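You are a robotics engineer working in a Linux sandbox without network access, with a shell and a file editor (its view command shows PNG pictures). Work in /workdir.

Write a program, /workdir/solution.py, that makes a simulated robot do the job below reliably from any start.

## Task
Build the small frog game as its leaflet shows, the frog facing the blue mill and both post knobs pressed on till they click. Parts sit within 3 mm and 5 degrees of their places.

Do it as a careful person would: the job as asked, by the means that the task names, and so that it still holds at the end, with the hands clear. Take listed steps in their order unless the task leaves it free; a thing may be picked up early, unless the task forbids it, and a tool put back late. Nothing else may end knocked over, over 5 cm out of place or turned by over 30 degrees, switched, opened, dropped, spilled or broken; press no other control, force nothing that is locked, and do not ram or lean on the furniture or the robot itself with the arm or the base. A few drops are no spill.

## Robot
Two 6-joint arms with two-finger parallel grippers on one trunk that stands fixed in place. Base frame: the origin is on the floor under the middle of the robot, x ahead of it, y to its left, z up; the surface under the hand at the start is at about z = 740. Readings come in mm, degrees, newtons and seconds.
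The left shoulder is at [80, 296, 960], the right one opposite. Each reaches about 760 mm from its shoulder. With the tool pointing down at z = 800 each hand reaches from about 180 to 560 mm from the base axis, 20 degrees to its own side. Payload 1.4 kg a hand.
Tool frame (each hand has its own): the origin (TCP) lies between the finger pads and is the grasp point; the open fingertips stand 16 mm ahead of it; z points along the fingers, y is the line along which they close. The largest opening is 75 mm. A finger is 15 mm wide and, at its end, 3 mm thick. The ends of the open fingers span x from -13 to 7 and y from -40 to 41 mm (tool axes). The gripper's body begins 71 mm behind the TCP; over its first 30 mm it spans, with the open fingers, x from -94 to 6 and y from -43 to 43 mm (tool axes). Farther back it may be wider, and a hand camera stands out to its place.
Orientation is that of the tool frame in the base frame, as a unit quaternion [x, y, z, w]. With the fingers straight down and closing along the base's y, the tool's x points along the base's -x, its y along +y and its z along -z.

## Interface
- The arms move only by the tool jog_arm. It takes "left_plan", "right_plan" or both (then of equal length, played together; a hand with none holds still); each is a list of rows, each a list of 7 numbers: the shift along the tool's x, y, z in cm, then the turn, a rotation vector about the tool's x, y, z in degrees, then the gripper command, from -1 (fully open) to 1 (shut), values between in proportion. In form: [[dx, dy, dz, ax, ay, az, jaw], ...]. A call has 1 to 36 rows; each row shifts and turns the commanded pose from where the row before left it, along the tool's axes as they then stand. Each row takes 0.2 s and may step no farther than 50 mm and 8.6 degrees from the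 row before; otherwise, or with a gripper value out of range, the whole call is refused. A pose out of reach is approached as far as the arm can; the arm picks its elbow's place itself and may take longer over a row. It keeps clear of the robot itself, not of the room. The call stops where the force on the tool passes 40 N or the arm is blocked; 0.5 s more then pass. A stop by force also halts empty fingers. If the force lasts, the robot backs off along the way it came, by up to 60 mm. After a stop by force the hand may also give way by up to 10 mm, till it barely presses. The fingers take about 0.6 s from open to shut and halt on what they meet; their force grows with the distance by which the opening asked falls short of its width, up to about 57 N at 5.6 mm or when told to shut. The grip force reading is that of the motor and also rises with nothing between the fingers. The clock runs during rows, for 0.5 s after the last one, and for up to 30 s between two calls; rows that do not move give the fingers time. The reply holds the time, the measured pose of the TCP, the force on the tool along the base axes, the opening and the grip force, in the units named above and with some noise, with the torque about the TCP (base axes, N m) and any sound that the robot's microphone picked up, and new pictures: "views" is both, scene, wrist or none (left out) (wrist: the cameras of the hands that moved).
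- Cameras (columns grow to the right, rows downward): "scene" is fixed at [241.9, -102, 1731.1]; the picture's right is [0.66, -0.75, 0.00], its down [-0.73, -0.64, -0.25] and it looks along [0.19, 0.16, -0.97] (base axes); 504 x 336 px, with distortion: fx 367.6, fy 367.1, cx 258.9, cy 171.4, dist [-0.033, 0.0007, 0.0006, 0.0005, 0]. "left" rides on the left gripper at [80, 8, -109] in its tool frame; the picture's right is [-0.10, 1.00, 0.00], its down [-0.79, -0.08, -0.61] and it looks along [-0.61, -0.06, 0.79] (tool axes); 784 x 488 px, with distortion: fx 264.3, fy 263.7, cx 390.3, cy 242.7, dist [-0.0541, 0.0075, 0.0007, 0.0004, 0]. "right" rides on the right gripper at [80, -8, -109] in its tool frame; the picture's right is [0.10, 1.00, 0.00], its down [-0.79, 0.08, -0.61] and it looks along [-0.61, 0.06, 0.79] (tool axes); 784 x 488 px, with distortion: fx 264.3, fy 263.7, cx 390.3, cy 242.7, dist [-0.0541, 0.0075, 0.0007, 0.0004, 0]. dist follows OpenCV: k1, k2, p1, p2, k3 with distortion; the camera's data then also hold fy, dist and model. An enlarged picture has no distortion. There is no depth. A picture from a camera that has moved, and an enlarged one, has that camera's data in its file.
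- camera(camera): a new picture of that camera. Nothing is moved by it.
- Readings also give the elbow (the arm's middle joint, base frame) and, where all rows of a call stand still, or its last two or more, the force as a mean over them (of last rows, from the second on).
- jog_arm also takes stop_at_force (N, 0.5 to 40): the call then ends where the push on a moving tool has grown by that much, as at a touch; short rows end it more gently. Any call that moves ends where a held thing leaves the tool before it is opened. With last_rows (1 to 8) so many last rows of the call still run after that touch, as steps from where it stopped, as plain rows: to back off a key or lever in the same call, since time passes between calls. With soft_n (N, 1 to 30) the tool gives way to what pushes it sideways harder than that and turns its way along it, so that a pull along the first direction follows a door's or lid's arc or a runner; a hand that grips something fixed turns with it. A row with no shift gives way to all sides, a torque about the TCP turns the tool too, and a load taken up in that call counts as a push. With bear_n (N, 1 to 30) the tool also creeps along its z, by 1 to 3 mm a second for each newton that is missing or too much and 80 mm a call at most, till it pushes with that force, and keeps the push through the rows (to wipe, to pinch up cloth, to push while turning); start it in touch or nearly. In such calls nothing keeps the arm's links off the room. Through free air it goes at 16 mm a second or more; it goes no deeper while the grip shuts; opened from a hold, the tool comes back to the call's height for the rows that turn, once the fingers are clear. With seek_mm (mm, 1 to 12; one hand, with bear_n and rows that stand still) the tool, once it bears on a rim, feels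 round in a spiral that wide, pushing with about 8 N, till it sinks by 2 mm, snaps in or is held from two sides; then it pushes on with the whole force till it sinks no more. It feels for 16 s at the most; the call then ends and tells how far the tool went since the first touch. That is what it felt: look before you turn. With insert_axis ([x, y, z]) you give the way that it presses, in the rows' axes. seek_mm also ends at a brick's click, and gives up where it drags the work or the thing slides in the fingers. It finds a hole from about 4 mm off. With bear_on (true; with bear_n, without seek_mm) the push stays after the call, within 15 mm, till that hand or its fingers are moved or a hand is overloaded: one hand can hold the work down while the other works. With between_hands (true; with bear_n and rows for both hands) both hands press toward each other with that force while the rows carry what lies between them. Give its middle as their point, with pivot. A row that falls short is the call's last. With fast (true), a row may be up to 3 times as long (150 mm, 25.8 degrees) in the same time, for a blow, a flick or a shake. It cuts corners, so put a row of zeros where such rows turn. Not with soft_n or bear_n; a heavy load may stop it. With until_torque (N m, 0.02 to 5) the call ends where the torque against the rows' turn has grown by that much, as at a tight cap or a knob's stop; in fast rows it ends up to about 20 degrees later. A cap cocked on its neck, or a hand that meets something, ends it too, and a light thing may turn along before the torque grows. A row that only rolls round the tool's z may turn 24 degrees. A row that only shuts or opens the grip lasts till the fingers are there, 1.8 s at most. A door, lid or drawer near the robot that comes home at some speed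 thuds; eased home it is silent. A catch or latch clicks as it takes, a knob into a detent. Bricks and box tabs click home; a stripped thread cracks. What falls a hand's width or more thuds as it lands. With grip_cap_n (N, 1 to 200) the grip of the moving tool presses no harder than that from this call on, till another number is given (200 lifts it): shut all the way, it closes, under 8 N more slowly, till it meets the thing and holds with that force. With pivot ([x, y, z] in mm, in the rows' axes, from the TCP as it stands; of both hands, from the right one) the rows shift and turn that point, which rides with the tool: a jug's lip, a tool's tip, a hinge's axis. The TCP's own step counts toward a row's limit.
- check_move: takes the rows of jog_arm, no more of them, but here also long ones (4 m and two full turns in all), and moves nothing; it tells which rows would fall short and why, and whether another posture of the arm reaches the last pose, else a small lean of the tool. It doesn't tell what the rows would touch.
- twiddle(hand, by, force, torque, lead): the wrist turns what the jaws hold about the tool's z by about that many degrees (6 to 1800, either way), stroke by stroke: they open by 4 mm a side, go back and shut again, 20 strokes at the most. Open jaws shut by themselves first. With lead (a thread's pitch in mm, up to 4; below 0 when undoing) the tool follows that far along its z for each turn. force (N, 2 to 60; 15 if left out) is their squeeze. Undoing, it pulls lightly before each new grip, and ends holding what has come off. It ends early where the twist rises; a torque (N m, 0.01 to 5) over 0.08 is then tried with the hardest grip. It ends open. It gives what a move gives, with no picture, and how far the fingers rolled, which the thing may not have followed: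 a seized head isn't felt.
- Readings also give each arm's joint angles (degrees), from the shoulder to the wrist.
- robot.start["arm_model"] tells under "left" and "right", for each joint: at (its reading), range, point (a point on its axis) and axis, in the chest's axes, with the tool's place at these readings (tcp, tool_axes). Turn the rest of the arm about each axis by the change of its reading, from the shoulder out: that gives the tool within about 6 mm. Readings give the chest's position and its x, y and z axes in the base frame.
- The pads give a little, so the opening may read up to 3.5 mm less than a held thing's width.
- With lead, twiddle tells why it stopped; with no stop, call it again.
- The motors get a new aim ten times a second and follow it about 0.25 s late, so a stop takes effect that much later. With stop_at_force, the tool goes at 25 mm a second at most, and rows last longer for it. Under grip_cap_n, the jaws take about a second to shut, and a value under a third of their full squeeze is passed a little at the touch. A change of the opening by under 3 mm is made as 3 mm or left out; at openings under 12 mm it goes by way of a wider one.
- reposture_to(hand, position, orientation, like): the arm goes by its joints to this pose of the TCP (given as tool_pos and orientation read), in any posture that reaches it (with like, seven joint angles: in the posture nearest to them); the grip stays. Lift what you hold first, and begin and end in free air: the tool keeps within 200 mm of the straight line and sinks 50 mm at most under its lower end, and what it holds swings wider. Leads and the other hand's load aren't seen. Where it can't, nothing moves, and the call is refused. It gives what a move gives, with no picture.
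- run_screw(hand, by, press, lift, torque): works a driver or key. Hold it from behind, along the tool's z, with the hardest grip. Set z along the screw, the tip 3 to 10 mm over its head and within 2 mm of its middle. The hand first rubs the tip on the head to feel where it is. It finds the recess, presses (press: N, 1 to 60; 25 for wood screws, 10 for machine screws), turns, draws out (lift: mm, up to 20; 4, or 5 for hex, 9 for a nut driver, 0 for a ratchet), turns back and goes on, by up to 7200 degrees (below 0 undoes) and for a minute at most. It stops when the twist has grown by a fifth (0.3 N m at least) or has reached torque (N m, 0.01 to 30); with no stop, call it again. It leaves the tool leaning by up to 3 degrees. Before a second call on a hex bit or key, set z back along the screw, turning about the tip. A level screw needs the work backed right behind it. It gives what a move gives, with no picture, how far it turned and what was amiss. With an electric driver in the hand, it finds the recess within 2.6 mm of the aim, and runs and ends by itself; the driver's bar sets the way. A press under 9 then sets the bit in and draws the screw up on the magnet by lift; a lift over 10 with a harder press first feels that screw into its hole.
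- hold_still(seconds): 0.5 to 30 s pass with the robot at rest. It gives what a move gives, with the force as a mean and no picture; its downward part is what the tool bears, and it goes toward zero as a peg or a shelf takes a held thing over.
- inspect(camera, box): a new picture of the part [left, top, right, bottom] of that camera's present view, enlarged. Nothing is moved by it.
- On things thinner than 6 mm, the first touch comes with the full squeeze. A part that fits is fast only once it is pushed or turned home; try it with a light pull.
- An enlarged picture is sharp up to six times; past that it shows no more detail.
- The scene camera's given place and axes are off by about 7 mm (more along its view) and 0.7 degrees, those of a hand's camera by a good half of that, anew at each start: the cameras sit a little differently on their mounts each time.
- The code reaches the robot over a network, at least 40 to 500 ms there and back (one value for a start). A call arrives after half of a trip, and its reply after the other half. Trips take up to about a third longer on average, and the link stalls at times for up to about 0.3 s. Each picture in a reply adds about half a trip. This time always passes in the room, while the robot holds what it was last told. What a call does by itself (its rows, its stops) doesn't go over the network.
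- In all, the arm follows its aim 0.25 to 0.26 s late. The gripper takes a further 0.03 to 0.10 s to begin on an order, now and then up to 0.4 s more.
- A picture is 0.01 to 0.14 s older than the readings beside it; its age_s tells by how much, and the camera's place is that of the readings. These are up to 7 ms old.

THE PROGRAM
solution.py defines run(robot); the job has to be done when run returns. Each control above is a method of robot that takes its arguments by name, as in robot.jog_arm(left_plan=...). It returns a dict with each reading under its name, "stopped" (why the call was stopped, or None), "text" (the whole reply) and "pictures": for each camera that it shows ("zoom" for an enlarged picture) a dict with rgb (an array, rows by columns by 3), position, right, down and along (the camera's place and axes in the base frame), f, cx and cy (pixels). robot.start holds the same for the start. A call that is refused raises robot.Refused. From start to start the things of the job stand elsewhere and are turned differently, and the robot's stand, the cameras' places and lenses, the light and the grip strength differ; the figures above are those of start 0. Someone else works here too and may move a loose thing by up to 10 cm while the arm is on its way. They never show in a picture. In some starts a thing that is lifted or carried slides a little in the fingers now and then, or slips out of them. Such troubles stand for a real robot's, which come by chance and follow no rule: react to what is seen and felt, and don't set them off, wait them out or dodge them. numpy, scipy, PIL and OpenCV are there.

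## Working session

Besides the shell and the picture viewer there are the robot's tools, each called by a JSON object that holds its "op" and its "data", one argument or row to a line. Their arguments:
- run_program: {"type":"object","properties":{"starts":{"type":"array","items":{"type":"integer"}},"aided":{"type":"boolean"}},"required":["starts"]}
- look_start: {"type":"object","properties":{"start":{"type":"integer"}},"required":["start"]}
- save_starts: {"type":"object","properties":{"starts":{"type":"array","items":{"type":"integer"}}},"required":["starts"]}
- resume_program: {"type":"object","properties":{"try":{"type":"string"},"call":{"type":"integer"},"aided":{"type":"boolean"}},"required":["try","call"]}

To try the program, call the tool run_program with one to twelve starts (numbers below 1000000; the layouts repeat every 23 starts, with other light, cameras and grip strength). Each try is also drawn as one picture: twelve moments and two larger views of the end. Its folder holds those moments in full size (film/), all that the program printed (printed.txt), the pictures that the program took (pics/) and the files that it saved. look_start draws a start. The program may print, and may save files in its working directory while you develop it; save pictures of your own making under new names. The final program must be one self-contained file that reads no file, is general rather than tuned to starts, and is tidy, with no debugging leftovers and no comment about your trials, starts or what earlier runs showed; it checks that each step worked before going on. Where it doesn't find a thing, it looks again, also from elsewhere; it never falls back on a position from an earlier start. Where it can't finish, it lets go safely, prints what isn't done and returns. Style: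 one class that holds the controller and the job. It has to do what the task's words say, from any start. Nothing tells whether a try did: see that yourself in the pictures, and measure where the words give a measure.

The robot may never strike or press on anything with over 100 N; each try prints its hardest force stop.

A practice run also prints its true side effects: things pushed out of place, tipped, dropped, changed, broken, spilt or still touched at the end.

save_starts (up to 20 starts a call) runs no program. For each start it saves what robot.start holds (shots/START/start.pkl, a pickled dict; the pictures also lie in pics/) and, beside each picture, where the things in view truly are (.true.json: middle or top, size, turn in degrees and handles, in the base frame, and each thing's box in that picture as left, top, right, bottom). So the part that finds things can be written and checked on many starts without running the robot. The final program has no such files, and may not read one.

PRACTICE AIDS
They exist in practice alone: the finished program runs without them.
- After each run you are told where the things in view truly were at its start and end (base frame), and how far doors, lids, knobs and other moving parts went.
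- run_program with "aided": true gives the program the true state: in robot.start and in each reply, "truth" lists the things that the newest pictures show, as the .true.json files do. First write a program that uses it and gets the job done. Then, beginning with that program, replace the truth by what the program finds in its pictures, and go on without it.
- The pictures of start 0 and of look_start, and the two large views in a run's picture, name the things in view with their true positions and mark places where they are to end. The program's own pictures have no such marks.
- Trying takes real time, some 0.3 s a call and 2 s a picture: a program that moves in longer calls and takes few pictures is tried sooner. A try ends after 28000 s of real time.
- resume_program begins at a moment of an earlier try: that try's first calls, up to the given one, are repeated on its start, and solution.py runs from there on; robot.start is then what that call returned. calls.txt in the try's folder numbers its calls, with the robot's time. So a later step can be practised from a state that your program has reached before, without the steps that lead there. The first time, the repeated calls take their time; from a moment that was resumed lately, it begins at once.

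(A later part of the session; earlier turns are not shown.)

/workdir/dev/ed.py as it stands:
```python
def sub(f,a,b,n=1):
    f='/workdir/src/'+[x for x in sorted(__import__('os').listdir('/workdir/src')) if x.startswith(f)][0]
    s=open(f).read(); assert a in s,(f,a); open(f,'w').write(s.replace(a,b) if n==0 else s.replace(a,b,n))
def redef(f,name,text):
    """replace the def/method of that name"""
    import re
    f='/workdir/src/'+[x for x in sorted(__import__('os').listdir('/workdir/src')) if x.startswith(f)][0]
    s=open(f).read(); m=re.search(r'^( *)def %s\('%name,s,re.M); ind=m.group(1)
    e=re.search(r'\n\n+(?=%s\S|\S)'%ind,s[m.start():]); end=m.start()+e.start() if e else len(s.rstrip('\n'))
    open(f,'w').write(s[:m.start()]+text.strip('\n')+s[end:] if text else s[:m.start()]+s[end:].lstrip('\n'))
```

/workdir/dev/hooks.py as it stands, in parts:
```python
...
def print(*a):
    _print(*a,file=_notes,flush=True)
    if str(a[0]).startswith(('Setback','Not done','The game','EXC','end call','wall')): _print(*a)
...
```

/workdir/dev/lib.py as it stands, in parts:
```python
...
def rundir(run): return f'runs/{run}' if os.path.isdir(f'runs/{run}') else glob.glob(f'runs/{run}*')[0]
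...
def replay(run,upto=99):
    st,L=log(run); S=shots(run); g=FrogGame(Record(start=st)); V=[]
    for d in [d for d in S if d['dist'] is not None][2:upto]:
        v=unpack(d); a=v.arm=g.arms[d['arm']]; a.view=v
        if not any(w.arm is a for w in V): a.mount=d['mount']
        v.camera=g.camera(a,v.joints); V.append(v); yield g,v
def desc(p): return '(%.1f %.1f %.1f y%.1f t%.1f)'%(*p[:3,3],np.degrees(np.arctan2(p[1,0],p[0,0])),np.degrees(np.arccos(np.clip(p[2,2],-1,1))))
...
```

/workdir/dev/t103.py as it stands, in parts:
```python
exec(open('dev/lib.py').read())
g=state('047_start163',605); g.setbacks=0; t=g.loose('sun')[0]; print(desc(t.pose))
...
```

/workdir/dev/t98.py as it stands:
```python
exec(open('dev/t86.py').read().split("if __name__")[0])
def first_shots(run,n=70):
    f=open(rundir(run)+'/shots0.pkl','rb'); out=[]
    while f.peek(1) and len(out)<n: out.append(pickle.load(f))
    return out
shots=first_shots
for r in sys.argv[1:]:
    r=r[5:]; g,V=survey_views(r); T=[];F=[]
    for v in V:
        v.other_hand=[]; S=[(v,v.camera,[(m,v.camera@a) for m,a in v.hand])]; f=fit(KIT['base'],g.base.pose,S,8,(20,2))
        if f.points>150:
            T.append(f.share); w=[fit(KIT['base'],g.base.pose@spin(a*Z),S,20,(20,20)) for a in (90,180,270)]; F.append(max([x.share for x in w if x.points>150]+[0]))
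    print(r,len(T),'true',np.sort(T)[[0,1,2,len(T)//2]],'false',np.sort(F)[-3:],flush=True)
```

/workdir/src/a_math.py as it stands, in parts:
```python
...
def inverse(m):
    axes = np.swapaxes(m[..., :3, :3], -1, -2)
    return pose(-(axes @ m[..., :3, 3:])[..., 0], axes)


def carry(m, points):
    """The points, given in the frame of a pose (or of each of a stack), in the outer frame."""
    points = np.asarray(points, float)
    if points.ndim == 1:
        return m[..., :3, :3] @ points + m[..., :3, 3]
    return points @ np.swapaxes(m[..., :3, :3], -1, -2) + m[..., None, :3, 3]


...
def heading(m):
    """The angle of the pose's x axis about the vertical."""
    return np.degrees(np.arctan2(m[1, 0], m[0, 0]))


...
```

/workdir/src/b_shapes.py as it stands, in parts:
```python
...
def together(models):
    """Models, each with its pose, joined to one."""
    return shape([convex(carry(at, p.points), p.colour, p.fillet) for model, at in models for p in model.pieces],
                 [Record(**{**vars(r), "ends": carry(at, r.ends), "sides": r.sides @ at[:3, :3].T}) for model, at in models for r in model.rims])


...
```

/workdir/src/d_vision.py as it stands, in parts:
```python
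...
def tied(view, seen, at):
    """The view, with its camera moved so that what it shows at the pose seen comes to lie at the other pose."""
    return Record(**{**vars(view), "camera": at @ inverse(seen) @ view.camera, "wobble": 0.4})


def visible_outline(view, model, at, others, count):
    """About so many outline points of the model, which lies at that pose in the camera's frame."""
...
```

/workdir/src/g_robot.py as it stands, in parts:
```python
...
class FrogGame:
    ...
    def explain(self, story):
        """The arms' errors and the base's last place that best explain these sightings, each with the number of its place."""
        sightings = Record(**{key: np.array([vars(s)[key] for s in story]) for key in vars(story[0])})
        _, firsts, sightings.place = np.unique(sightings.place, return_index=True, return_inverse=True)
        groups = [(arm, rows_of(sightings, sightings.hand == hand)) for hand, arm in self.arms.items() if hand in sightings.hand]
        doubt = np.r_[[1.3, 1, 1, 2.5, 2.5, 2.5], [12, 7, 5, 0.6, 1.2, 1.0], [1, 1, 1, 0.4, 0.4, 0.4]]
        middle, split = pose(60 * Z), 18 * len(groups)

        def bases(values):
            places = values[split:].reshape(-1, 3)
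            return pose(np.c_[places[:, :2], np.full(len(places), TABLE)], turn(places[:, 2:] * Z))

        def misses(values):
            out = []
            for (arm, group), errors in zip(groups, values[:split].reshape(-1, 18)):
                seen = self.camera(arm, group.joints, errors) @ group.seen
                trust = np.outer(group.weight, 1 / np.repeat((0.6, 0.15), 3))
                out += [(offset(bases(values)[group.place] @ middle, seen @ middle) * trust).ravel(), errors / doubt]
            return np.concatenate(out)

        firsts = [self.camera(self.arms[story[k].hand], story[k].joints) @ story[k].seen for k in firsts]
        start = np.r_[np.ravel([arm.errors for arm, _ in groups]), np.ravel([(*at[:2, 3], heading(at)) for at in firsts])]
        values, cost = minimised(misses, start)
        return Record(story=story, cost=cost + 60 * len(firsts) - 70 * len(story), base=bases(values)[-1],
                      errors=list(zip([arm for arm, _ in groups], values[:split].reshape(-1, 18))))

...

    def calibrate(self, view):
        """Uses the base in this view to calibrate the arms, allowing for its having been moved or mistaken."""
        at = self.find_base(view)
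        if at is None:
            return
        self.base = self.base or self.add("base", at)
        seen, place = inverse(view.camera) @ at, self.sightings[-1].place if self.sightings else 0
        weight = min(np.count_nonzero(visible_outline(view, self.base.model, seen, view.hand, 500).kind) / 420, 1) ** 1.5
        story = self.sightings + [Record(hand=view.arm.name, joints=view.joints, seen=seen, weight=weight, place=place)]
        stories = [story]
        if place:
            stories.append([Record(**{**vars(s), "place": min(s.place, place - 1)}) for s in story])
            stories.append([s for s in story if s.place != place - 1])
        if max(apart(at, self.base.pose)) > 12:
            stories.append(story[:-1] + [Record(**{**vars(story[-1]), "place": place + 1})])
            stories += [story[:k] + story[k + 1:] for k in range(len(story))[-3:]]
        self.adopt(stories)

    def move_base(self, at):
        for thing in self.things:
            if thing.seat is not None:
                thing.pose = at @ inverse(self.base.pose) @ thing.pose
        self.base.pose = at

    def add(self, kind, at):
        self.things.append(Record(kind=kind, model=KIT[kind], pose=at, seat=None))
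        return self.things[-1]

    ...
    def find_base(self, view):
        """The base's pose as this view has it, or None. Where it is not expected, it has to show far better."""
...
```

{"op": "run_program", "data": {
  "starts": [169,170,171,173,178,180,182,202]
}}

```text
start 169: the program ran to its end; ended at 1075 s after 579 calls; force stops 0; side effects: none; picture: runs/048_start169/film.png
truly, at the start (base frame, mm): small frog game base middle [467.0, -70.0, 818.0], turned -95.0 degrees; brass frog middle [640.0, -317.0, 764.0], turned -178.0 degrees; blue mill middle [658.0, -234.0, 753.0], turned 152.0 degrees; yellow bridge middle [464.0, -333.0, 760.0], turned 1.0 degrees; sloping side board middle [523.0, 125.0, 785.0], turned 6.0 degrees; yellow bridge middle [599.0, -251.0, 760.0], turned -112.0 degrees; sloping side board middle [519.0, 162.0, 785.0], turned 6.0 degrees; lettered back board middle [515.0, 200.0, 794.0], turned 6.0 degrees; top rail middle [323.0, -38.0, 746.0], turned 96.0 degrees; yellow sun middle [482.0, -209.0, 757.0], turned -89.0 degrees; post knob middle [384.0, 246.0, 753.0], turned 125.0 degrees; post knob middle [384.0, 79.0, 753.0], turned 62.0 degrees; peg holder middle [399.0, -264.0, 752.0], turned -91.0 degrees; board holder middle [519.0, 162.0, 754.0], turned 6.0 degrees
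truly, at the end (base frame, mm): small frog game base middle [469.0, -67.0, 818.0], turned -94.0 degrees; brass frog middle [494.0, -69.0, 797.0], turned -93.0 degrees; blue mill middle [419.0, -65.0, 807.0], turned -94.0 degrees; yellow bridge middle [415.0, -122.0, 794.0], turned 86.0 degrees; sloping side board middle [475.0, 31.0, 820.0], turned -4.0 degrees; yellow bridge middle [423.0, -6.0, 794.0], turned -94.0 degrees; sloping side board middle [462.0, -166.0, 820.0], turned -4.0 degrees; lettered back board middle [554.0, -72.0, 829.0], turned 86.0 degrees; top rail middle [554.0, -72.0, 881.0], turned -94.0 degrees; yellow sun middle [554.0, -72.0, 903.0], turned -93.0 degrees; post knob middle [560.0, 26.0, 901.0], turned -170.0 degrees; post knob middle [546.0, -172.0, 901.0], turned 164.0 degrees; peg holder middle [399.0, -264.0, 752.0], turned -91.0 degrees; piston wing nut middle [430.0, 470.0, 751.0], turned -90.0 degrees; scrap tray middle [550.0, 470.0, 753.0], turned -90.0 degrees; board holder middle [518.0, 160.0, 754.0], turned 6.0 degrees
Setback: the sun does not lie as it seemed to
Setback: the sun does not lie as it seemed to
Setback: the sun does not go into its place
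The game is built.
end call 579 t=1075 cpu=320
wall 1920 mem 679

start 170: the program ran to its end; ended at 1052 s after 458 calls; force stops 0; side effects: none; picture: runs/048_start170/film.png
truly, at the start (base frame, mm): small frog game base middle [405.0, 70.0, 818.0], turned -90.0 degrees; brass frog middle [547.0, 83.0, 764.0], turned 86.0 degrees; blue mill middle [577.0, -192.0, 753.0], turned 161.0 degrees; yellow bridge middle [285.0, 115.0, 760.0], turned -92.0 degrees; sloping side board middle [379.0, 240.0, 785.0], turned -24.0 degrees; yellow bridge middle [225.0, 185.0, 760.0], turned -59.0 degrees; sloping side board middle [395.0, 274.0, 785.0], turned -24.0 degrees; lettered back board middle [410.0, 309.0, 794.0], turned -24.0 degrees; top rail middle [265.0, 65.0, 746.0], turned -89.0 degrees; yellow sun middle [229.0, -48.0, 766.0], turned 60.0 degrees; post knob middle [247.0, 278.0, 753.0], turned 173.0 degrees; post knob middle [214.0, 84.0, 753.0], turned 168.0 degrees; board holder middle [395.0, 274.0, 754.0], turned -24.0 degrees; peg holder middle [365.0, -110.0, 752.0], turned -90.0 degrees; frog game leaflet middle [724.0, 112.0, 873.0], turned -99.0 degrees
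truly, at the end (base frame, mm): small frog game base middle [405.0, 70.0, 818.0], turned -90.0 degrees; brass frog middle [429.0, 69.0, 797.0], turned -90.0 degrees; blue mill middle [354.0, 69.0, 807.0], turned -90.0 degrees; yellow bridge middle [354.0, 12.0, 794.0], turned -91.0 degrees; sloping side board middle [405.0, 168.0, 820.0], turned 0.0 degrees; yellow bridge middle [355.0, 127.0, 794.0], turned 89.0 degrees; sloping side board middle [404.0, -29.0, 820.0], turned 0.0 degrees; lettered back board middle [489.0, 68.0, 829.0], turned 90.0 degrees; top rail middle [488.0, 69.0, 881.0], turned -90.0 degrees; yellow sun middle [488.0, 69.0, 903.0], turned 89.0 degrees; post knob middle [489.0, 168.0, 901.0], turned -141.0 degrees; post knob middle [488.0, -30.0, 901.0], turned 90.0 degrees; board holder middle [395.0, 275.0, 754.0], turned -24.0 degrees; peg holder middle [365.0, -110.0, 752.0], turned -90.0 degrees; scrap tray middle [500.0, 620.0, 753.0], turned -90.0 degrees
The game is built.
end call 458 t=1052 cpu=290
wall 1556 mem 356

start 171: the program ran to its end; ended at 950 s after 523 calls; force stops 0; side effects: none; picture: runs/048_start171/film.png
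truly, at the start (base frame, mm): small frog game base middle [451.0, -151.0, 818.0], turned 180.0 degrees; brass frog middle [280.0, -380.0, 764.0], turned 0.0 degrees; blue mill middle [607.0, -268.0, 753.0], turned -114.0 degrees; yellow bridge middle [550.0, -356.0, 760.0], turned -119.0 degrees; sloping side board middle [472.0, 44.0, 785.0], turned -16.0 degrees; yellow bridge middle [266.0, -296.0, 760.0], turned -74.0 degrees; sloping side board middle [483.0, 80.0, 785.0], turned -16.0 degrees; lettered back board middle [493.0, 117.0, 794.0], turned -16.0 degrees; top rail middle [303.0, -130.0, 746.0], turned -92.0 degrees; yellow sun middle [390.0, -406.0, 766.0], turned -134.0 degrees; post knob middle [342.0, 60.0, 753.0], turned 132.0 degrees; post knob middle [378.0, 205.0, 753.0], turned -3.0 degrees; peg holder middle [432.0, -303.0, 752.0], turned -91.0 degrees; board holder middle [483.0, 80.0, 754.0], turned -16.0 degrees
truly, at the end (base frame, mm): small frog game base middle [451.0, -151.0, 818.0], turned 180.0 degrees; brass frog middle [451.0, -176.0, 797.0], turned 180.0 degrees; blue mill middle [452.0, -101.0, 807.0], turned 0.0 degrees; yellow bridge middle [393.0, -101.0, 794.0], turned -1.0 degrees; sloping side board middle [352.0, -150.0, 820.0], turned -90.0 degrees; yellow bridge middle [509.0, -101.0, 794.0], turned -180.0 degrees; sloping side board middle [550.0, -151.0, 820.0], turned -90.0 degrees; lettered back board middle [450.0, -235.0, 829.0], turned -180.0 degrees; top rail middle [451.0, -235.0, 881.0], turned 180.0 degrees; yellow sun middle [451.0, -235.0, 903.0], turned 180.0 degrees; post knob middle [352.0, -235.0, 901.0], turned -40.0 degrees; post knob middle [550.0, -235.0, 901.0], turned -53.0 degrees; brass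 follower middle [340.0, 450.0, 745.0], turned -90.0 degrees; peg holder middle [432.0, -303.0, 752.0], turned -91.0 degrees; piston wing nut middle [430.0, 420.0, 751.0], turned -90.0 degrees; scrap tray middle [550.0, 420.0, 753.0], turned -90.0 degrees
The game is built.
end call 523 t=950 cpu=298
wall 1504 mem 370

start 173: the program ran to its end; ended at 1280 s after 593 calls; force stops 0; side effects: none; picture: runs/048_start173/film.png
truly, at the start (base frame, mm): small frog game base middle [472.0, -83.0, 818.0], turned -89.0 degrees; brass frog middle [263.0, 1.0, 763.0], turned 5.0 degrees; blue mill middle [406.0, -365.0, 753.0], turned 95.0 degrees; yellow bridge middle [474.0, -341.0, 760.0], turned -54.0 degrees; sloping side board middle [535.0, 70.0, 785.0], turned 5.0 degrees; yellow bridge middle [648.0, -308.0, 760.0], turned -144.0 degrees; sloping side board middle [532.0, 108.0, 785.0], turned 5.0 degrees; lettered back board middle [528.0, 146.0, 794.0], turned 5.0 degrees; top rail middle [318.0, -60.0, 746.0], turned -98.0 degrees; yellow sun middle [597.0, -254.0, 766.0], turned 34.0 degrees; post knob middle [413.0, 232.0, 753.0], turned 7.0 degrees; post knob middle [307.0, 190.0, 753.0], turned -138.0 degrees; peg holder middle [415.0, -260.0, 752.0], turned -90.0 degrees; board holder middle [532.0, 108.0, 754.0], turned 5.0 degrees
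truly, at the end (base frame, mm): small frog game base middle [445.0, -81.0, 818.0], turned -89.0 degrees; brass frog middle [471.0, -80.0, 797.0], turned -89.0 degrees; blue mill middle [396.0, -82.0, 807.0], turned -89.0 degrees; yellow bridge middle [397.0, -139.0, 794.0], turned 91.0 degrees; sloping side board middle [446.0, -180.0, 820.0], turned 1.0 degrees; yellow bridge middle [395.0, -24.0, 794.0], turned -89.0 degrees; sloping side board middle [444.0, 18.0, 820.0], turned 1.0 degrees; lettered back board middle [530.0, -78.0, 829.0], turned 91.0 degrees; top rail middle [529.0, -79.0, 881.0], turned 91.0 degrees; yellow sun middle [529.0, -80.0, 903.0], turned 91.0 degrees; post knob middle [528.0, 20.0, 901.0], turned 85.0 degrees; post knob middle [531.0, -178.0, 901.0], turned 139.0 degrees; peg holder middle [415.0, -260.0, 752.0], turned -90.0 degrees; scrap tray middle [550.0, 470.0, 753.0], turned -90.0 degrees; board holder middle [531.0, 102.0, 754.0], turned 6.0 degrees
The game is built.
end call 593 t=1279 cpu=309
wall 1812 mem 387

start 178: the program ran to its end; ended at 3135 s after 1212 calls; force stops 0; side effects: none; picture: runs/048_start178/film.png
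truly, at the start (base frame, mm): small frog game base middle [466.0, -96.0, 818.0], turned -1.0 degrees; brass frog middle [383.0, -346.0, 764.0], turned 101.0 degrees; blue mill middle [613.0, -355.0, 753.0], turned 124.0 degrees; yellow bridge middle [281.0, -227.0, 760.0], turned 112.0 degrees; sloping side board middle [431.0, 41.0, 785.0], turned -9.0 degrees; yellow bridge middle [614.0, -203.0, 760.0], turned -65.0 degrees; sloping side board middle [437.0, 78.0, 785.0], turned -9.0 degrees; lettered back board middle [442.0, 116.0, 794.0], turned -9.0 degrees; top rail middle [305.0, -54.0, 746.0], turned -83.0 degrees; yellow sun middle [613.0, 3.0, 766.0], turned -62.0 degrees; post knob middle [396.0, 267.0, 753.0], turned 60.0 degrees; post knob middle [586.0, 89.0, 753.0], turned -131.0 degrees; peg holder middle [415.0, -260.0, 752.0], turned -90.0 degrees; brass follower middle [340.0, 500.0, 745.0], turned -90.0 degrees; piston wing nut middle [430.0, 470.0, 751.0], turned -90.0 degrees; piston spacer middle [340.0, 600.0, 752.0], turned -90.0 degrees
truly, at the end (base frame, mm): small frog game base middle [473.0, -126.0, 818.0], turned -1.0 degrees; brass frog middle [473.0, -101.0, 797.0], turned -1.0 degrees; blue mill middle [470.0, -175.0, 807.0], turned 179.0 degrees; yellow bridge middle [413.0, -175.0, 794.0], turned 178.0 degrees; sloping side board middle [373.0, -125.0, 820.0], turned 89.0 degrees; yellow bridge middle [530.0, -177.0, 794.0], turned -1.0 degrees; sloping side board middle [571.0, -126.0, 820.0], turned 89.0 degrees; lettered back board middle [473.0, -42.0, 829.0], turned -1.0 degrees; top rail middle [475.0, -42.0, 881.0], turned 179.0 degrees; yellow sun middle [474.0, -42.0, 903.0], turned -1.0 degrees; post knob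 middle [573.0, -43.0, 901.0], turned 24.0 degrees; post knob middle [375.0, -40.0, 901.0], turned 105.0 degrees; peg holder middle [415.0, -260.0, 752.0], turned -90.0 degrees; scrap tray middle [550.0, 470.0, 753.0], turned -90.0 degrees; board holder middle [436.0, 71.0, 754.0], turned -5.0 degrees
Setback: not found: knob
Setback: not found: knob, knob
Setback: not found: knob
Setback: not found: back board
Setback: the base has been moved
Setback: the side board is not where it was
Setback: no hand can get at the side board
Setback: the side board cannot be got at as it seems to lie
Setback: the side board does not lie as it seemed to
Setback: the base has been moved
Setback: the base has been moved
Setback: the base has been moved
Setback: the base has been moved
Setback: the base has been moved
Setback: the knob does not lie as it seemed to
Setback: the base is not in sight
Setback: the knob is not where it was
Setback: the knob does not lie as it seemed to
Setback: the knob does not lie as it seemed to
Setback: the base has been moved
The game is built.
end call 1212 t=3135 cpu=1227
wall 3922 mem 788

start 180: the program ran to its end; ended at 997 s after 480 calls; force stops 0; side effects: none; picture: runs/048_start180/film.png
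truly, at the start (base frame, mm): small frog game base middle [466.0, 1.0, 818.0], turned -93.0 degrees; brass frog middle [306.0, 7.0, 777.0], turned 131.0 degrees; blue mill middle [601.0, 163.0, 753.0], turned 104.0 degrees; yellow bridge middle [532.0, -231.0, 760.0], turned -158.0 degrees; sloping side board middle [475.0, 173.0, 785.0], turned -7.0 degrees; yellow bridge middle [381.0, -245.0, 760.0], turned -93.0 degrees; sloping side board middle [479.0, 211.0, 785.0], turned -7.0 degrees; lettered back board middle [484.0, 249.0, 794.0], turned -7.0 degrees; top rail middle [312.0, 10.0, 746.0], turned -90.0 degrees; yellow sun middle [610.0, -23.0, 766.0], turned -131.0 degrees; post knob middle [307.0, 276.0, 753.0], turned -98.0 degrees; post knob middle [598.0, 61.0, 753.0], turned -169.0 degrees; peg holder middle [415.0, -160.0, 752.0], turned -90.0 degrees; brass follower middle [340.0, 600.0, 745.0], turned -90.0 degrees; piston wing nut middle [430.0, 570.0, 751.0], turned -90.0 degrees; piston spacer middle [340.0, 700.0, 752.0], turned -90.0 degrees
truly, at the end (base frame, mm): small frog game base middle [443.0, 3.0, 818.0], turned -87.0 degrees; brass frog middle [468.0, 4.0, 797.0], turned -87.0 degrees; blue mill middle [393.0, 2.0, 807.0], turned 93.0 degrees; yellow bridge middle [390.0, 58.0, 794.0], turned -87.0 degrees; sloping side board middle [449.0, -96.0, 820.0], turned 3.0 degrees; yellow bridge middle [396.0, -57.0, 794.0], turned -87.0 degrees; sloping side board middle [439.0, 101.0, 820.0], turned 3.0 degrees; lettered back board middle [527.0, 6.0, 829.0], turned -87.0 degrees; top rail middle [528.0, 6.0, 881.0], turned -87.0 degrees; yellow sun middle [528.0, 7.0, 903.0], turned -87.0 degrees; post knob middle [522.0,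 106.0, 901.0], turned 118.0 degrees; post knob middle [532.0, -92.0, 901.0], turned -140.0 degrees; peg holder middle [415.0, -160.0, 752.0], turned -90.0 degrees; board holder middle [479.0, 212.0, 754.0], turned -7.0 degrees; scrap tray middle [550.0, 570.0, 753.0], turned -90.0 degrees
The game is built.
end call 480 t=997 cpu=338
wall 1596 mem 372

start 182: the program ran to its end; ended at 1377 s after 664 calls; force stops 0; side effects: none; picture: runs/048_start182/film.png
truly, at the start (base frame, mm): small frog game base middle [451.0, -34.0, 818.0], turned -80.0 degrees; brass frog middle [357.0, -282.0, 759.0], turned -31.0 degrees; blue mill middle [571.0, -265.0, 753.0], turned -67.0 degrees; yellow bridge middle [223.0, 21.0, 760.0], turned 72.0 degrees; sloping side board middle [391.0, 168.0, 785.0], turned -13.0 degrees; yellow bridge middle [241.0, -38.0, 763.0], turned 176.0 degrees; sloping side board middle [399.0, 205.0, 785.0], turned -13.0 degrees; lettered back board middle [408.0, 242.0, 794.0], turned -13.0 degrees; top rail middle [298.0, 0.0, 746.0], turned -86.0 degrees; yellow sun middle [286.0, -273.0, 766.0], turned -49.0 degrees; post knob middle [239.0, 189.0, 753.0], turned 58.0 degrees; post knob middle [263.0, 254.0, 753.0], turned -117.0 degrees; peg holder middle [365.0, -210.0, 752.0], turned -90.0 degrees; board holder middle [399.0, 205.0, 754.0], turned -13.0 degrees; frog game leaflet middle [700.0, 19.0, 873.0], turned -97.0 degrees
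truly, at the end (base frame, mm): small frog game base middle [451.0, -34.0, 818.0], turned -80.0 degrees; brass frog middle [475.0, -29.0, 797.0], turned -80.0 degrees; blue mill middle [402.0, -44.0, 807.0], turned -80.0 degrees; yellow bridge middle [391.0, 14.0, 794.0], turned 100.0 degrees; sloping side board middle [434.0, 64.0, 820.0], turned 10.0 degrees; yellow bridge middle [412.0, -100.0, 794.0], turned 100.0 degrees; sloping side board middle [468.0, -131.0, 820.0], turned 10.0 degrees; lettered back board middle [534.0, -19.0, 829.0], turned -80.0 degrees; top rail middle [534.0, -19.0, 881.0], turned -80.0 degrees; yellow sun middle [534.0, -20.0, 903.0], turned -80.0 degrees; post knob middle [551.0, -116.0, 901.0], turned -132.0 degrees; post knob middle [516.0, 79.0, 901.0], turned -75.0 degrees; peg holder middle [365.0, -210.0, 752.0], turned -90.0 degrees; board holder middle [399.0, 205.0, 754.0], turned -13.0 degrees; scrap tray middle [500.0, 520.0, 753.0], turned -90.0 degrees
Setback: the frog has slipped out of the fingers
Setback: the right arm was stopped on its way
The game is built.
end call 664 t=1377 cpu=422
wall 2038 mem 556

start 202: the program ran to its end; ended at 1344 s after 723 calls; force stops 0; side effects: none; picture: runs/048_start202/film.png
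truly, at the start (base frame, mm): small frog game base middle [555.0, 20.0, 818.0], turned -90.0 degrees; brass frog middle [553.0, -201.0, 764.0], turned -124.0 degrees; blue mill middle [653.0, -218.0, 753.0], turned -89.0 degrees; yellow bridge middle [434.0, 36.0, 746.0], turned -92.0 degrees; sloping side board middle [556.0, 192.0, 785.0], turned 17.0 degrees; yellow bridge middle [416.0, -241.0, 760.0], turned -113.0 degrees; sloping side board middle [545.0, 228.0, 785.0], turned 17.0 degrees; lettered back board middle [534.0, 265.0, 794.0], turned 17.0 degrees; top rail middle [400.0, 42.0, 746.0], turned -90.0 degrees; yellow sun middle [702.0, -15.0, 766.0], turned -155.0 degrees; post knob middle [406.0, 330.0, 753.0], turned 95.0 degrees; post knob middle [401.0, 279.0, 753.0], turned 126.0 degrees; peg holder middle [533.0, -140.0, 752.0], turned -91.0 degrees; board holder middle [545.0, 228.0, 754.0], turned 17.0 degrees
truly, at the end (base frame, mm): small frog game base middle [469.0, 15.0, 818.0], turned -89.0 degrees; brass frog middle [495.0, 16.0, 797.0], turned -89.0 degrees; blue mill middle [420.0, 14.0, 807.0], turned 91.0 degrees; yellow bridge middle [419.0, 72.0, 794.0], turned 91.0 degrees; sloping side board middle [467.0, 114.0, 820.0], turned 1.0 degrees; yellow bridge middle [421.0, -43.0, 794.0], turned -89.0 degrees; sloping side board middle [471.0, -84.0, 820.0], turned 1.0 degrees; lettered back board middle [553.0, 16.0, 829.0], turned -89.0 degrees; top rail middle [553.0, 16.0, 881.0], turned -89.0 degrees; yellow sun middle [553.0, 16.0, 903.0], turned 95.0 degrees; post knob middle [555.0, -82.0, 901.0], turned 100.0 degrees; post knob middle [551.0, 116.0, 901.0], turned 40.0 degrees; board holder middle [544.0, 228.0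, 754.0], turned 16.0 degrees; brass follower middle [440.0, 600.0, 745.0], turned -90.0 degrees; peg holder middle [533.0, -140.0, 752.0], turned -91.0 degrees; piston wing nut middle [530.0, 570.0, 751.0], turned -90.0 degrees
Setback: the rail is not where it was
The game is built.
end call 723 t=1344 cpu=392
wall 2044 mem 406
```

```bash
cd /workdir && grep -E "^(survey|stock|==|Setback|spot|base moved|slotted|  -- search|   \(call|  unslot)" runs/048_start178/notes.txt | cut -c1-420 | head -90
```

```text
survey 23 18 263 [0, 0, 0, 0, 0, 0, 0, 0, 0, 0, 0, 0, 0, 0, 0, 0, 0, 0] 206.7
spot bridge 0.86 [ 282. -237.  757.]
spot mill 0.81 [ 613. -373.  750.]
spot frog 0.55 [ 381. -359.  764.]
spot sun 0.49 [617. -16. 767.]
spot bridge 0.45 [ 615. -223.  760.]
spot knob 0.38 [591.  66. 757.]
spot knob 0.2 [416. 229. 753.]
spot knob 0.04 [666.  94. 758.]
spot knob 0.03 [691. 130. 756.]
spot knob 0.03 [679.  60. 753.]
spot knob 0.03 [ 678. -254.  756.]
spot knob 0.03 [683. -54. 810.]
stock base(476 -140 818 y-2 t0) side board(438 27 784 y-10 t0) side board(445 65 784 y-10 t0) back board(452 102 795 y170 t0) board holder(445 65 754 y-10 t0) rail(311 -65 746 y95 t0) peg holder(415 -274 752 y-91 t0) bridge(282 -237 760 y111 t0) mill(613 -373 753 y-58 t90) frog(381 -359 766 y99 t0) sun(617 -16 766 y116 t0) bridge(615 -223 760 y-67 t1) missing ['knob', 'knob']
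  -- search, call 99
base moved [  4.9 -20.2  -2.3   0.2  -0.3  -0.1]
slotted side board 0.25 238 [ 14.3  10.2   1.4  -0.6  -0.5 179.7]
slotted back board 0.25 218 [ -0.3  -5.6   2.9  -0.1  -0.2 179.9]
spot back board 0.33 [459.  74. 791.]
spot knob 0.15 [591.  58. 767.]
spot side board 0.09 [444.  24. 786.]
spot knob 0.04 [664.  84. 750.]
spot side board 0.39 [441.  17. 784.]
spot knob 0.37 [418. 228. 748.]
spot side board 0.06 [378.  37. 776.]
spot knob 0.04 [525.  73. 780.]
spot knob 0.05 [476.  83. 756.]
slotted side board 0.3 236 [ 0.   0.4 -0.8  0.  -0.1  0.2]
spot side board 0.27 [438.  27. 787.]
spot knob 0.05 [594.  63. 772.]
spot knob 0.03 [657.  93. 749.]
spot knob 0.91 [417. 227. 751.]
spot knob 0.06 [ 665. -260.  757.]
spot knob 0.02 [ 663. -143.  753.]
spot knob 0.01 [ 681. -228.  753.]
Setback: not found: knob
   (call 183)
  -- search, call 183
slotted back board 0.62 221 [ -1.4   0.1   0.6   0.2  -0.3 180. ]
spot sun 0.58 [624. -38. 768.]
spot knob 0.36 [414. 232. 752.]
spot bridge 0.02 [ 436. -181.  814.]
spot knob 0.02 [687. 128. 758.]
spot knob 0.02 [400. 263. 710.]
spot knob 0.05 [ 664. -237.  757.]
spot knob 0.02 [650.  56. 751.]
spot bridge 0.85 [ 283. -238.  759.]
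spot knob 0.25 [596.  60. 765.]
spot knob 0.02 [657.  92. 751.]
spot knob 0.32 [417. 229. 748.]
spot knob 0.08 [387.  84. 808.]
spot knob 0.05 [ 666. -260.  756.]
spot knob 0.04 [ 664. -134.  750.]
spot knob 0.03 [ 683. -238.  748.]
Setback: not found: knob, knob
   (call 270)
  -- search, call 270
spot sun 0.55 [628. -41. 766.]
spot sun 0.46 [629. -38. 765.]
spot knob 0.25 [593.  71. 755.]
spot knob 0.04 [678. 116. 754.]
spot knob 0.2 [409. 227. 762.]
spot knob 0.01 [651.  36. 750.]
spot knob 0.01 [629. -25. 980.]
spot knob 0.84 [594.  69. 755.]
spot bridge 0.81 [ 284. -238.  757.]
spot frog 0.55 [ 383. -360.  765.]
spot knob 0.03 [664.  84. 767.]
spot knob 0.27 [415. 228. 748.]
spot knob 0.12 [553.  43. 759.]
spot knob 0.04 [ 675. -256.  751.]
Setback: not found: knob
   (call 357)
  -- search, call 357
spot knob 0.03 [672. 105. 751.]
spot knob 0.3 [409. 249. 751.]
spot knob 0.02 [664.  51. 754.]
spot knob 0.05 [ 367. -358.  754.]
spot knob 0.03 [ 667. -126.  748.]
slotted side board 0.16 268 [ 0.3 -7.9  0.5  0.3 -0.6  0. ]
slotted back board 0.32 280 [ 1.1 -6.9  0.1  0.4 -0.1 -0.1]
spot side board 0.16 [457.  43. 776.]
spot back board 0.12 [439. 106. 787.]
spot back board 0.11 [459.  79. 785.]
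spot knob 0.71 [414. 231. 756.]
spot side board 0.3 [421.  37. 817.]
spot side board 0.23 [440.  51. 807.]
spot knob 0.14 [586.  55. 767.]
spot back board 0.13 [451. 104. 783.]
spot knob 0.02 [662.  86. 762.]
```

```bash
cd /workdir && export OMP_NUM_THREADS=1 && cat dev/t99.py; grep -h "^survey" runs/04[678]_*/notes.txt | cut -c1-90; cat > dev/t104.py <<'E'
exec(open('dev/lib.py').read())
r=sys.argv[1]; n=int(open(rundir(r)+'/notes.txt').read().split('survey ')[1].split()[0])
for g,v in replay(r,n+2):
    b=g.base and g.base.pose; at=g.find_base(v); g.calibrate(v)
    print(v.call,v.arm.name,at is not None and desc(at),g.base and desc(g.base.pose),g.base and round(g.misfit),g.base and g.base_moves[-1],len(g.sightings))
S=g.sightings; pickle.dump([vars(s) for s in S],open('/tmp/S.pkl','wb'))
print([a.errors for a in g.arms.values()])
for k in range(1,len(S)):
    e=g.explain([Record(**{**vars(s),'place':int(i>=k)}) for i,s in enumerate(S)]); print(k,round(e.cost+70*len(S)-60),desc(e.base),end='; ')
E
python3 dev/t104.py 048_start178
```

```text
exec(open('dev/t98.py').read().split("for r in sys")[0])
for r in sys.argv[1:]:
    r=r[5:]; t=time.time(); out=''
    for g,v in replay(r,28):
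        if v.call>64: break
        v.other_hand=[]; n=len(g.sightings); g.calibrate(v); out+=v.arm.name[0].upper() if len(g.sightings)>n else '.'
    o=open(rundir(r)+'/notes.txt').readline().split()[2:4]
    print(r,out,len(g.sightings),round(g.misfit),'old',o,max(g.base_moves),desc(g.base.pose),round(time.time()-t),flush=True)
survey 20 18 36 [0, 0, 0, 0, 0, 0, 0, 0, 0, 0, 0, 0, 0, 0, 0, 0, 0, 0] 161.8
survey 20 17 98 [0, 0, 0, 0, 0, 0, 0, 0, 0, 0, 0, 0, 0, 0, 0, 0, 0] 149.8
survey 20 19 106 [0, 0, 0, 0, 0, 0, 0, 0, 0, 0, 0, 0, 0, 0, 0, 0, 0, 0, 0] 133.5
survey 20 18 71 [0, 0, 0, 0, 0, 0, 0, 0, 0, 0, 0, 0, 0, 0, 0, 0, 0, 0] 155.1
survey 20 19 48 [0, 0, 0, 0, 0, 0, 0, 0, 0, 0, 0, 0, 0, 0, 0, 0, 0, 0, 0] 150.0
survey 26 11 164 [0, 0, 0, 1, 1, 1, 1, 1, 1, 1, 1] 219.8
survey 20 18 21 [0, 0, 0, 0, 0, 0, 0, 0, 0, 0, 0, 0, 0, 0, 0, 0, 0, 0] 137.4
survey 20 18 74 [0, 0, 0, 0, 0, 0, 0, 0, 0, 0, 0, 0, 0, 0, 0, 0, 0, 0] 161.2
survey 20 18 29 [0, 0, 0, 0, 0, 0, 0, 0, 0, 0, 0, 0, 0, 0, 0, 0, 0, 0] 157.2
survey 21 18 35 [0, 0, 0, 0, 0, 0, 0, 0, 0, 0, 0, 0, 0, 0, 0, 0, 0, 0] 177.6
survey 20 16 27 [0, 0, 0, 0, 0, 0, 0, 0, 0, 0, 0, 0, 0, 0, 0, 0] 173.2
survey 20 18 148 [0, 0, 0, 0, 0, 1, 2, 2, 2, 2, 2, 2, 2, 2, 2, 2, 2, 2] 192.8
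survey 20 18 24 [0, 0, 0, 0, 0, 0, 0, 0, 0, 0, 0, 0, 0, 0, 0, 0, 0, 0] 175.9
survey 20 18 31 [0, 0, 0, 0, 0, 0, 0, 0, 0, 0, 0, 0, 0, 0, 0, 0, 0, 0] 163.3
survey 21 18 20 [0, 0, 0, 0, 0, 0, 0, 0, 0, 0, 0, 0, 0, 0, 0, 0, 0, 0] 170.4
survey 21 17 16 [0, 0, 0, 0, 0, 0, 0, 0, 0, 0, 0, 0, 0, 0, 0, 0, 0] 163.7
survey 20 18 22 [0, 0, 0, 0, 0, 0, 0, 0, 0, 0, 0, 0, 0, 0, 0, 0, 0, 0] 153.8
survey 21 18 30 [0, 0, 0, 0, 0, 0, 0, 0, 0, 0, 0, 0, 0, 0, 0, 0, 0, 0] 186.1
survey 20 18 29 [0, 0, 0, 0, 0, 0, 0, 0, 0, 0, 0, 0, 0, 0, 0, 0, 0, 0] 154.5
survey 20 18 24 [0, 0, 0, 0, 0, 0, 0, 0, 0, 0, 0, 0, 0, 0, 0, 0, 0, 0] 173.6
survey 23 18 263 [0, 0, 0, 0, 0, 0, 0, 0, 0, 0, 0, 0, 0, 0, 0, 0, 0, 0] 206.7
survey 20 19 25 [0, 0, 0, 0, 0, 0, 0, 0, 0, 0, 0, 0, 0, 0, 0, 0, 0, 0, 0] 156.7
survey 21 17 17 [0, 0, 0, 0, 0, 0, 0, 0, 0, 0, 0, 0, 0, 0, 0, 0, 0] 175.7
survey 20 18 38 [0, 0, 0, 0, 0, 0, 0, 0, 0, 0, 0, 0, 0, 0, 0, 0, 0, 0] 151.2
11 left (456.6 -93.1 729.8 y-0.5 t2.6) (472.9 -96.9 740.0 y-0.7 t0.0) 0 0 1
13 left False (472.9 -96.9 740.0 y-0.7 t0.0) 0 0 1
15 left (474.5 -93.9 739.4 y-0.5 t0.3) (477.3 -95.7 740.0 y0.2 t0.0) 1 0 2
17 left False (477.3 -95.7 740.0 y0.2 t0.0) 1 0 2
19 left (474.1 -95.1 740.7 y0.0 t0.4) (474.8 -95.6 740.0 y-0.5 t0.0) 2 0 3
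21 left False (474.8 -95.6 740.0 y-0.5 t0.0) 2 0 3
24 right (471.9 -96.3 737.4 y0.6 t2.8) (465.2 -97.7 740.0 y-0.8 t0.0) 4 0 4
26 right (465.1 -96.5 745.2 y-1.0 t0.2) (462.4 -98.9 740.0 y-1.0 t0.0) 5 0 5
28 right (469.1 -124.9 739.2 y-1.3 t0.6) (454.8 -109.0 740.0 y-1.6 t0.0) 66 0 6
30 right (470.3 -105.6 738.7 y-1.5 t0.6) (448.6 -110.7 740.0 y-1.8 t0.0) 85 0 7
32 right (455.2 -113.3 737.2 y-1.6 t0.3) (438.7 -114.9 740.0 y-2.5 t0.0) 194 0 8
34 right (436.5 -116.1 739.5 y-2.6 t0.8) (459.8 -107.2 740.0 y-1.9 t0.0) 112 0 9
36 right (458.2 -107.5 739.3 y-1.7 t0.2) (456.5 -111.5 740.0 y-2.1 t0.0) 107 0 10
38 right (457.3 -114.3 738.9 y-2.3 t0.0) (446.0 -113.7 740.0 y-2.8 t0.0) 180 0 11
40 right (452.9 -119.8 742.4 y-3.1 t0.9) (457.9 -123.8 740.0 y-2.7 t0.0) 131 0 12
42 right (458.5 -124.4 739.8 y-2.7 t0.2) (444.8 -121.6 740.0 y-3.6 t0.0) 265 0 13
45 left (450.3 -151.1 738.3 y-3.9 t0.1) (450.3 -118.2 740.0 y-1.5 t0.0) 193 0 14
47 left (426.9 -137.0 731.3 y-2.8 t2.2) (453.7 -120.3 740.0 y-1.3 t0.0) 193 0 14
49 left (451.3 -157.4 740.3 y-2.0 t1.0) (464.4 -150.9 740.0 y-4.1 t0.0) 167 0 14
51 left (463.5 -158.1 738.4 y-4.1 t0.3) (464.7 -147.9 740.0 y-3.9 t0.0) 1087 0 15
53 left (436.4 -154.1 756.8 y-4.3 t2.1) (464.6 -151.1 740.0 y-4.0 t0.0) 188 0 15
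55 left (462.9 -160.1 736.7 y-4.3 t0.3) (464.3 -150.0 740.0 y-3.7 t0.0) 248 0 16
57 left (463.3 -156.8 736.3 y-3.9 t0.3) (465.0 -151.6 740.0 y-4.1 t0.0) 249 0 17
[array([ -1.98,   1.71,  -4.88,   0.8 ,  -0.06,   0.74,   9.2 , -26.95,  -9.46,   0.42,  -0.39,  -0.9 ,   0.15,   0.54,  -2.85,   0.06,   0.05,  -0.01]), array([-2.29,  0.38, -1.29,  4.43, -1.62,  0.77, -2.  , -7.17, -8.32, -0.01, -1.12, -1.32,  0.03, -1.42,  0.79, -0.12,  0.18,  0.16])]
1 352 (463.7 -148.8 740.0 y-3.6 t0.0); 2 348 (464.2 -151.0 740.0 y-4.1 t0.0); 3 217 (460.0 -141.3 740.0 y-3.5 t0.0); 4 165 (462.8 -149.6 740.0 y-4.8 t0.0); 5 87 (457.1 -135.3 740.0 y-2.3 t0.0); 6 183 (463.5 -150.0 740.0 y-4.6 t0.0); 7 275 (460.0 -142.2 740.0 y-3.5 t0.0); 8 357 (457.9 -138.8 740.0 y-2.9 t0.0); 9 469 (458.8 -139.4 740.0 y-2.1 t0.0); 10 893 (441.3 -132.6 740.0 y-3.0 t0.0); 11 362 (473.5 -131.9 740.0 y-3.0 t0.0); 12 382 (449.8 -155.0 740.0 y-4.6 t0.0); 13 229 (465.1 -151.2 740.0 y-3.0 t0.0); 14 441 (464.8 -171.1 740.0 y-3.9 t0.0); 15 271 (465.8 -151.7 740.0 y-3.7 t0.0); 16 300 (465.7 -151.6 740.0 y-3.6 t0.0); 
```

```bash
cd /workdir && grep -n "def minimised" -A24 src/a_math.py; grep -n "def slip" -B3 -A22 src/e_arm.py; cat dev/t98.py | head -20
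```

```text
96:def minimised(misses, values):
97-    """The values that make the misses least, with those far beyond 2 counting less, and the cost that remains."""
98-    for _ in range(5):
99-        here = misses(values)
100-        slopes = np.stack([misses(values + step) - here for step in 0.01 * np.eye(len(values))], 1) / 0.01
101-        weights = np.ones_like(here)
102-        for _ in range(15):
103-            step = -np.linalg.solve(slopes.T * weights @ slopes, slopes.T @ (weights * here))
104-            weights = (1 + (here + slopes @ step) ** 2 / 4) ** -0.5
105-        values = values + step
106-        if np.abs(step).max() < 0.3:
107-            break
108-    return values, 4 * (np.sqrt(1 + misses(values) ** 2 / 4) - 1).sum()
74-    return margins
75-
76-
77:def slip(hand, errors, joints):
78-    """By how much the joints' true angles exceed their readings.
79-
80-    The errors are those of the joints' zeros and of the arm's footing. The links also give under their own weight.
81-    """
82-    frames = np.stack(chain(hand, joints), -3)
83-    axes, origins = (frames[..., :6, :3, :3] @ AXES[..., None])[..., 0], frames[..., :3, 3]
84-    torques = sum(np.cross(carry(frames[..., link, :, :], middle)[..., None, :] - origins[..., :6, :], -Z * newtons / 1000)
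85-                  * (np.arange(6) <= link)[:, None] for link, middle, newtons in WEIGHTS)
86-    slopes = np.concatenate([np.radians(np.cross(axes, origins[..., 6:, :] - origins[..., :6, :])), axes], -1)
87-    shift = errors[6:9] + np.radians(np.cross(errors[9:12], origins[..., 6, :] - SHOULDER[hand]))
88-    twist = np.concatenate(np.broadcast_arrays(shift, errors[9:12]), -1)
89-    footing = np.linalg.solve(np.swapaxes(slopes, -1, -2), twist[..., None])[..., 0]
90-    footing *= MOST_SLIP / np.maximum(np.abs(footing).max(-1), MOST_SLIP)[..., None]
91-    return errors[:6] + footing + (torques * axes).sum(-1) * GIVE
92-
93-
94-def yielding(hand, tool, point, force):
95-    """By how much the motors have to be aimed beyond where they stand for the tool to press with that force at the point."""
96-    frames = np.stack(chain(hand, joints_for(hand, tool, True))[:6])
97-    return SOFT * (np.cross((frames[:, :3, :3] @ AXES[..., None])[..., 0], point - frames[:, :3, 3]) @ force) / 1000
98-
99-
exec(open('dev/t86.py').read().split("if __name__")[0])
def first_shots(run,n=70):
    f=open(rundir(run)+'/shots0.pkl','rb'); out=[]
    while f.peek(1) and len(out)<n: out.append(pickle.load(f))
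    return out
shots=first_shots
for r in sys.argv[1:]:
    r=r[5:]; g,V=survey_views(r); T=[];F=[]
    for v in V:
        v.other_hand=[]; S=[(v,v.camera,[(m,v.camera@a) for m,a in v.hand])]; f=fit(KIT['base'],g.base.pose,S,8,(20,2))
        if f.points>150:
            T.append(f.share); w=[fit(KIT['base'],g.base.pose@spin(a*Z),S,20,(20,20)) for a in (90,180,270)]; F.append(max([x.share for x in w if x.points>150]+[0]))
    print(r,len(T),'true',np.sort(T)[[0,1,2,len(T)//2]],'false',np.sort(F)[-3:],flush=True)
```

```bash
cd /workdir && export OMP_NUM_THREADS=1 && python3 - <<'E'
exec(open('/workdir/dev/ed.py').read())
sub('g','''        start = np.r_[np.ravel([arm.errors for arm, _ in groups]), np.ravel([(*at[:2, 3], heading(at)) for at in firsts])]
        values, cost = minimised(misses, start)
        return Record(story=story, cost=cost + 60 * len(firsts) - 70 * len(story), base=bases(values)[-1],''','''        values, misfit = minimised(misses, np.r_[np.zeros(split), np.ravel([(*at[:2, 3], heading(at)) for at in firsts])])
        return Record(story=story, misfit=misfit, cost=misfit + 25 * len(firsts) - 35 * len(story), base=bases(values)[-1],''')
redef('g','adopt','')
redef('g','calibrate','''
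    def calibrate(self, view):
        """Uses the base in this view to calibrate the arms, allowing for its having been moved or mistaken."""
        at = self.find_base(view)
        if at is None:
            return
        self.base = self.base or self.add("base", at)
        seen, place = inverse(view.camera) @ at, self.sightings[-1].place if self.sightings else 0
        weight = min(np.count_nonzero(visible_outline(view, self.base.model, seen, view.hand, 500).kind) / 420, 1) ** 1.5
        story = self.sightings + [Record(hand=view.arm.name, joints=view.joints, seen=seen, weight=weight, place=place)]
        plain, others = self.explain(story), []
        if place > story[0].place:
            before = max(s.place for s in story if s.place < place)
            others += [[changed(s, place=min(s.place, before)) for s in story], [s for s in story if s.place != before]]
        if plain.misfit > 15 + 2 * len(story):
            for k in range(len(story)):
                others += [story[:k] + [changed(s, place=place + 1) for s in story[k:]], story[:k] + story[k + 1:] or story]
        best = min([plain, *map(self.explain, others)], key=lambda explanation: explanation.cost)
        for arm, errors in best.errors:
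            arm.errors = errors
        self.sightings, self.base.pose = best.story, best.base
        self.misfit = best.misfit; self.base_moves = [s.place for s in best.story]  # DEV
''')
sub('d','''Record(**{**vars(view), "camera": at @ inverse(seen) @ view.camera, "wobble": 0.4})''','changed(view, camera=at @ inverse(seen) @ view.camera, wobble=0.4)')
sub('b','''Record(**{**vars(r), "ends": carry(at, r.ends), "sides": r.sides @ at[:3, :3].T})''','changed(r, ends=carry(at, r.ends), sides=r.sides @ at[:3, :3].T)')
sub('a','''def minimised(''','''def changed(record, **values):
    """A copy of the record with these values."""
    return Record(**{**vars(record), **values})


def minimised(''')
E
grep -n '\*\*{\*\*vars' src/*.py; sed -i '/^S=g.sightings/,$d' dev/t104.py; time python3 dev/t104.py 048_start178 | tail -17;  (python3 dev/t99.py runs/046_* runs/048_* > /tmp/a.txt 2>&1 & python3 dev/t99.py runs/047_* runs/043_* > /tmp/b.txt 2>&1; wait); cat /tmp/a.txt /tmp/b.txt
```

```text
src/a_math.py:98:    return Record(**{**vars(record), **values})
24 right (471.9 -96.3 737.4 y0.6 t2.8) (465.2 -97.7 740.0 y-0.8 t0.0) 4 0 4
26 right (465.1 -96.5 745.1 y-1.0 t0.2) (462.4 -99.0 740.0 y-1.0 t0.0) 5 0 5
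28 right (469.0 -125.0 739.3 y-1.3 t0.6) (467.8 -128.4 740.0 y-1.5 t0.0) 6 1 6
30 right (466.7 -128.6 739.2 y-1.2 t0.3) (467.5 -128.8 740.0 y-1.4 t0.0) 7 1 7
32 right (470.4 -129.3 740.4 y-1.4 t0.2) (472.4 -125.9 740.0 y-1.1 t0.0) 7 1 8
34 right (472.8 -125.7 740.4 y-1.2 t0.2) (473.6 -122.6 740.0 y-1.2 t0.0) 8 1 9
36 right (473.2 -122.3 740.0 y-1.2 t0.1) (473.7 -122.5 740.0 y-1.2 t0.0) 8 1 10
38 right (474.4 -123.2 739.2 y-1.2 t0.2) (473.7 -122.5 740.0 y-1.2 t0.0) 10 1 11
40 right (468.1 -121.6 739.1 y-1.1 t0.2) (471.2 -122.0 740.0 y-0.9 t0.0) 16 1 12
42 right (468.6 -121.7 738.7 y-1.1 t0.2) (472.4 -125.5 740.0 y-1.1 t0.0) 11 1 13
45 left (473.2 -126.0 739.0 y-1.0 t0.1) (472.2 -124.9 740.0 y-0.9 t0.0) 12 1 14
47 left (470.6 -125.8 739.5 y-1.1 t0.1) (471.1 -124.4 740.0 y-1.1 t0.0) 25 1 15
49 left (471.1 -123.5 740.0 y-1.1 t0.2) (471.5 -125.1 740.0 y-1.2 t0.0) 26 1 16
51 left (470.6 -125.5 740.0 y-1.3 t0.2) (472.0 -126.3 740.0 y-1.4 t0.0) 27 1 17
53 left (473.2 -126.4 739.8 y-1.5 t0.1) (472.9 -126.2 740.0 y-1.1 t0.0) 18 1 18
55 left (472.4 -126.2 738.7 y-1.2 t0.1) (472.5 -125.1 740.0 y-1.0 t0.0) 21 1 19
57 left (471.9 -125.2 739.6 y-1.1 t0.1) (472.3 -124.8 740.0 y-0.9 t0.0) 25 1 20
Still running in the background as job /tmp/bash_jobs.1000/09653f9e978a (pid 7742).
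real	1m7.462s
user	1m6.311s
sys	0m0.544s
```

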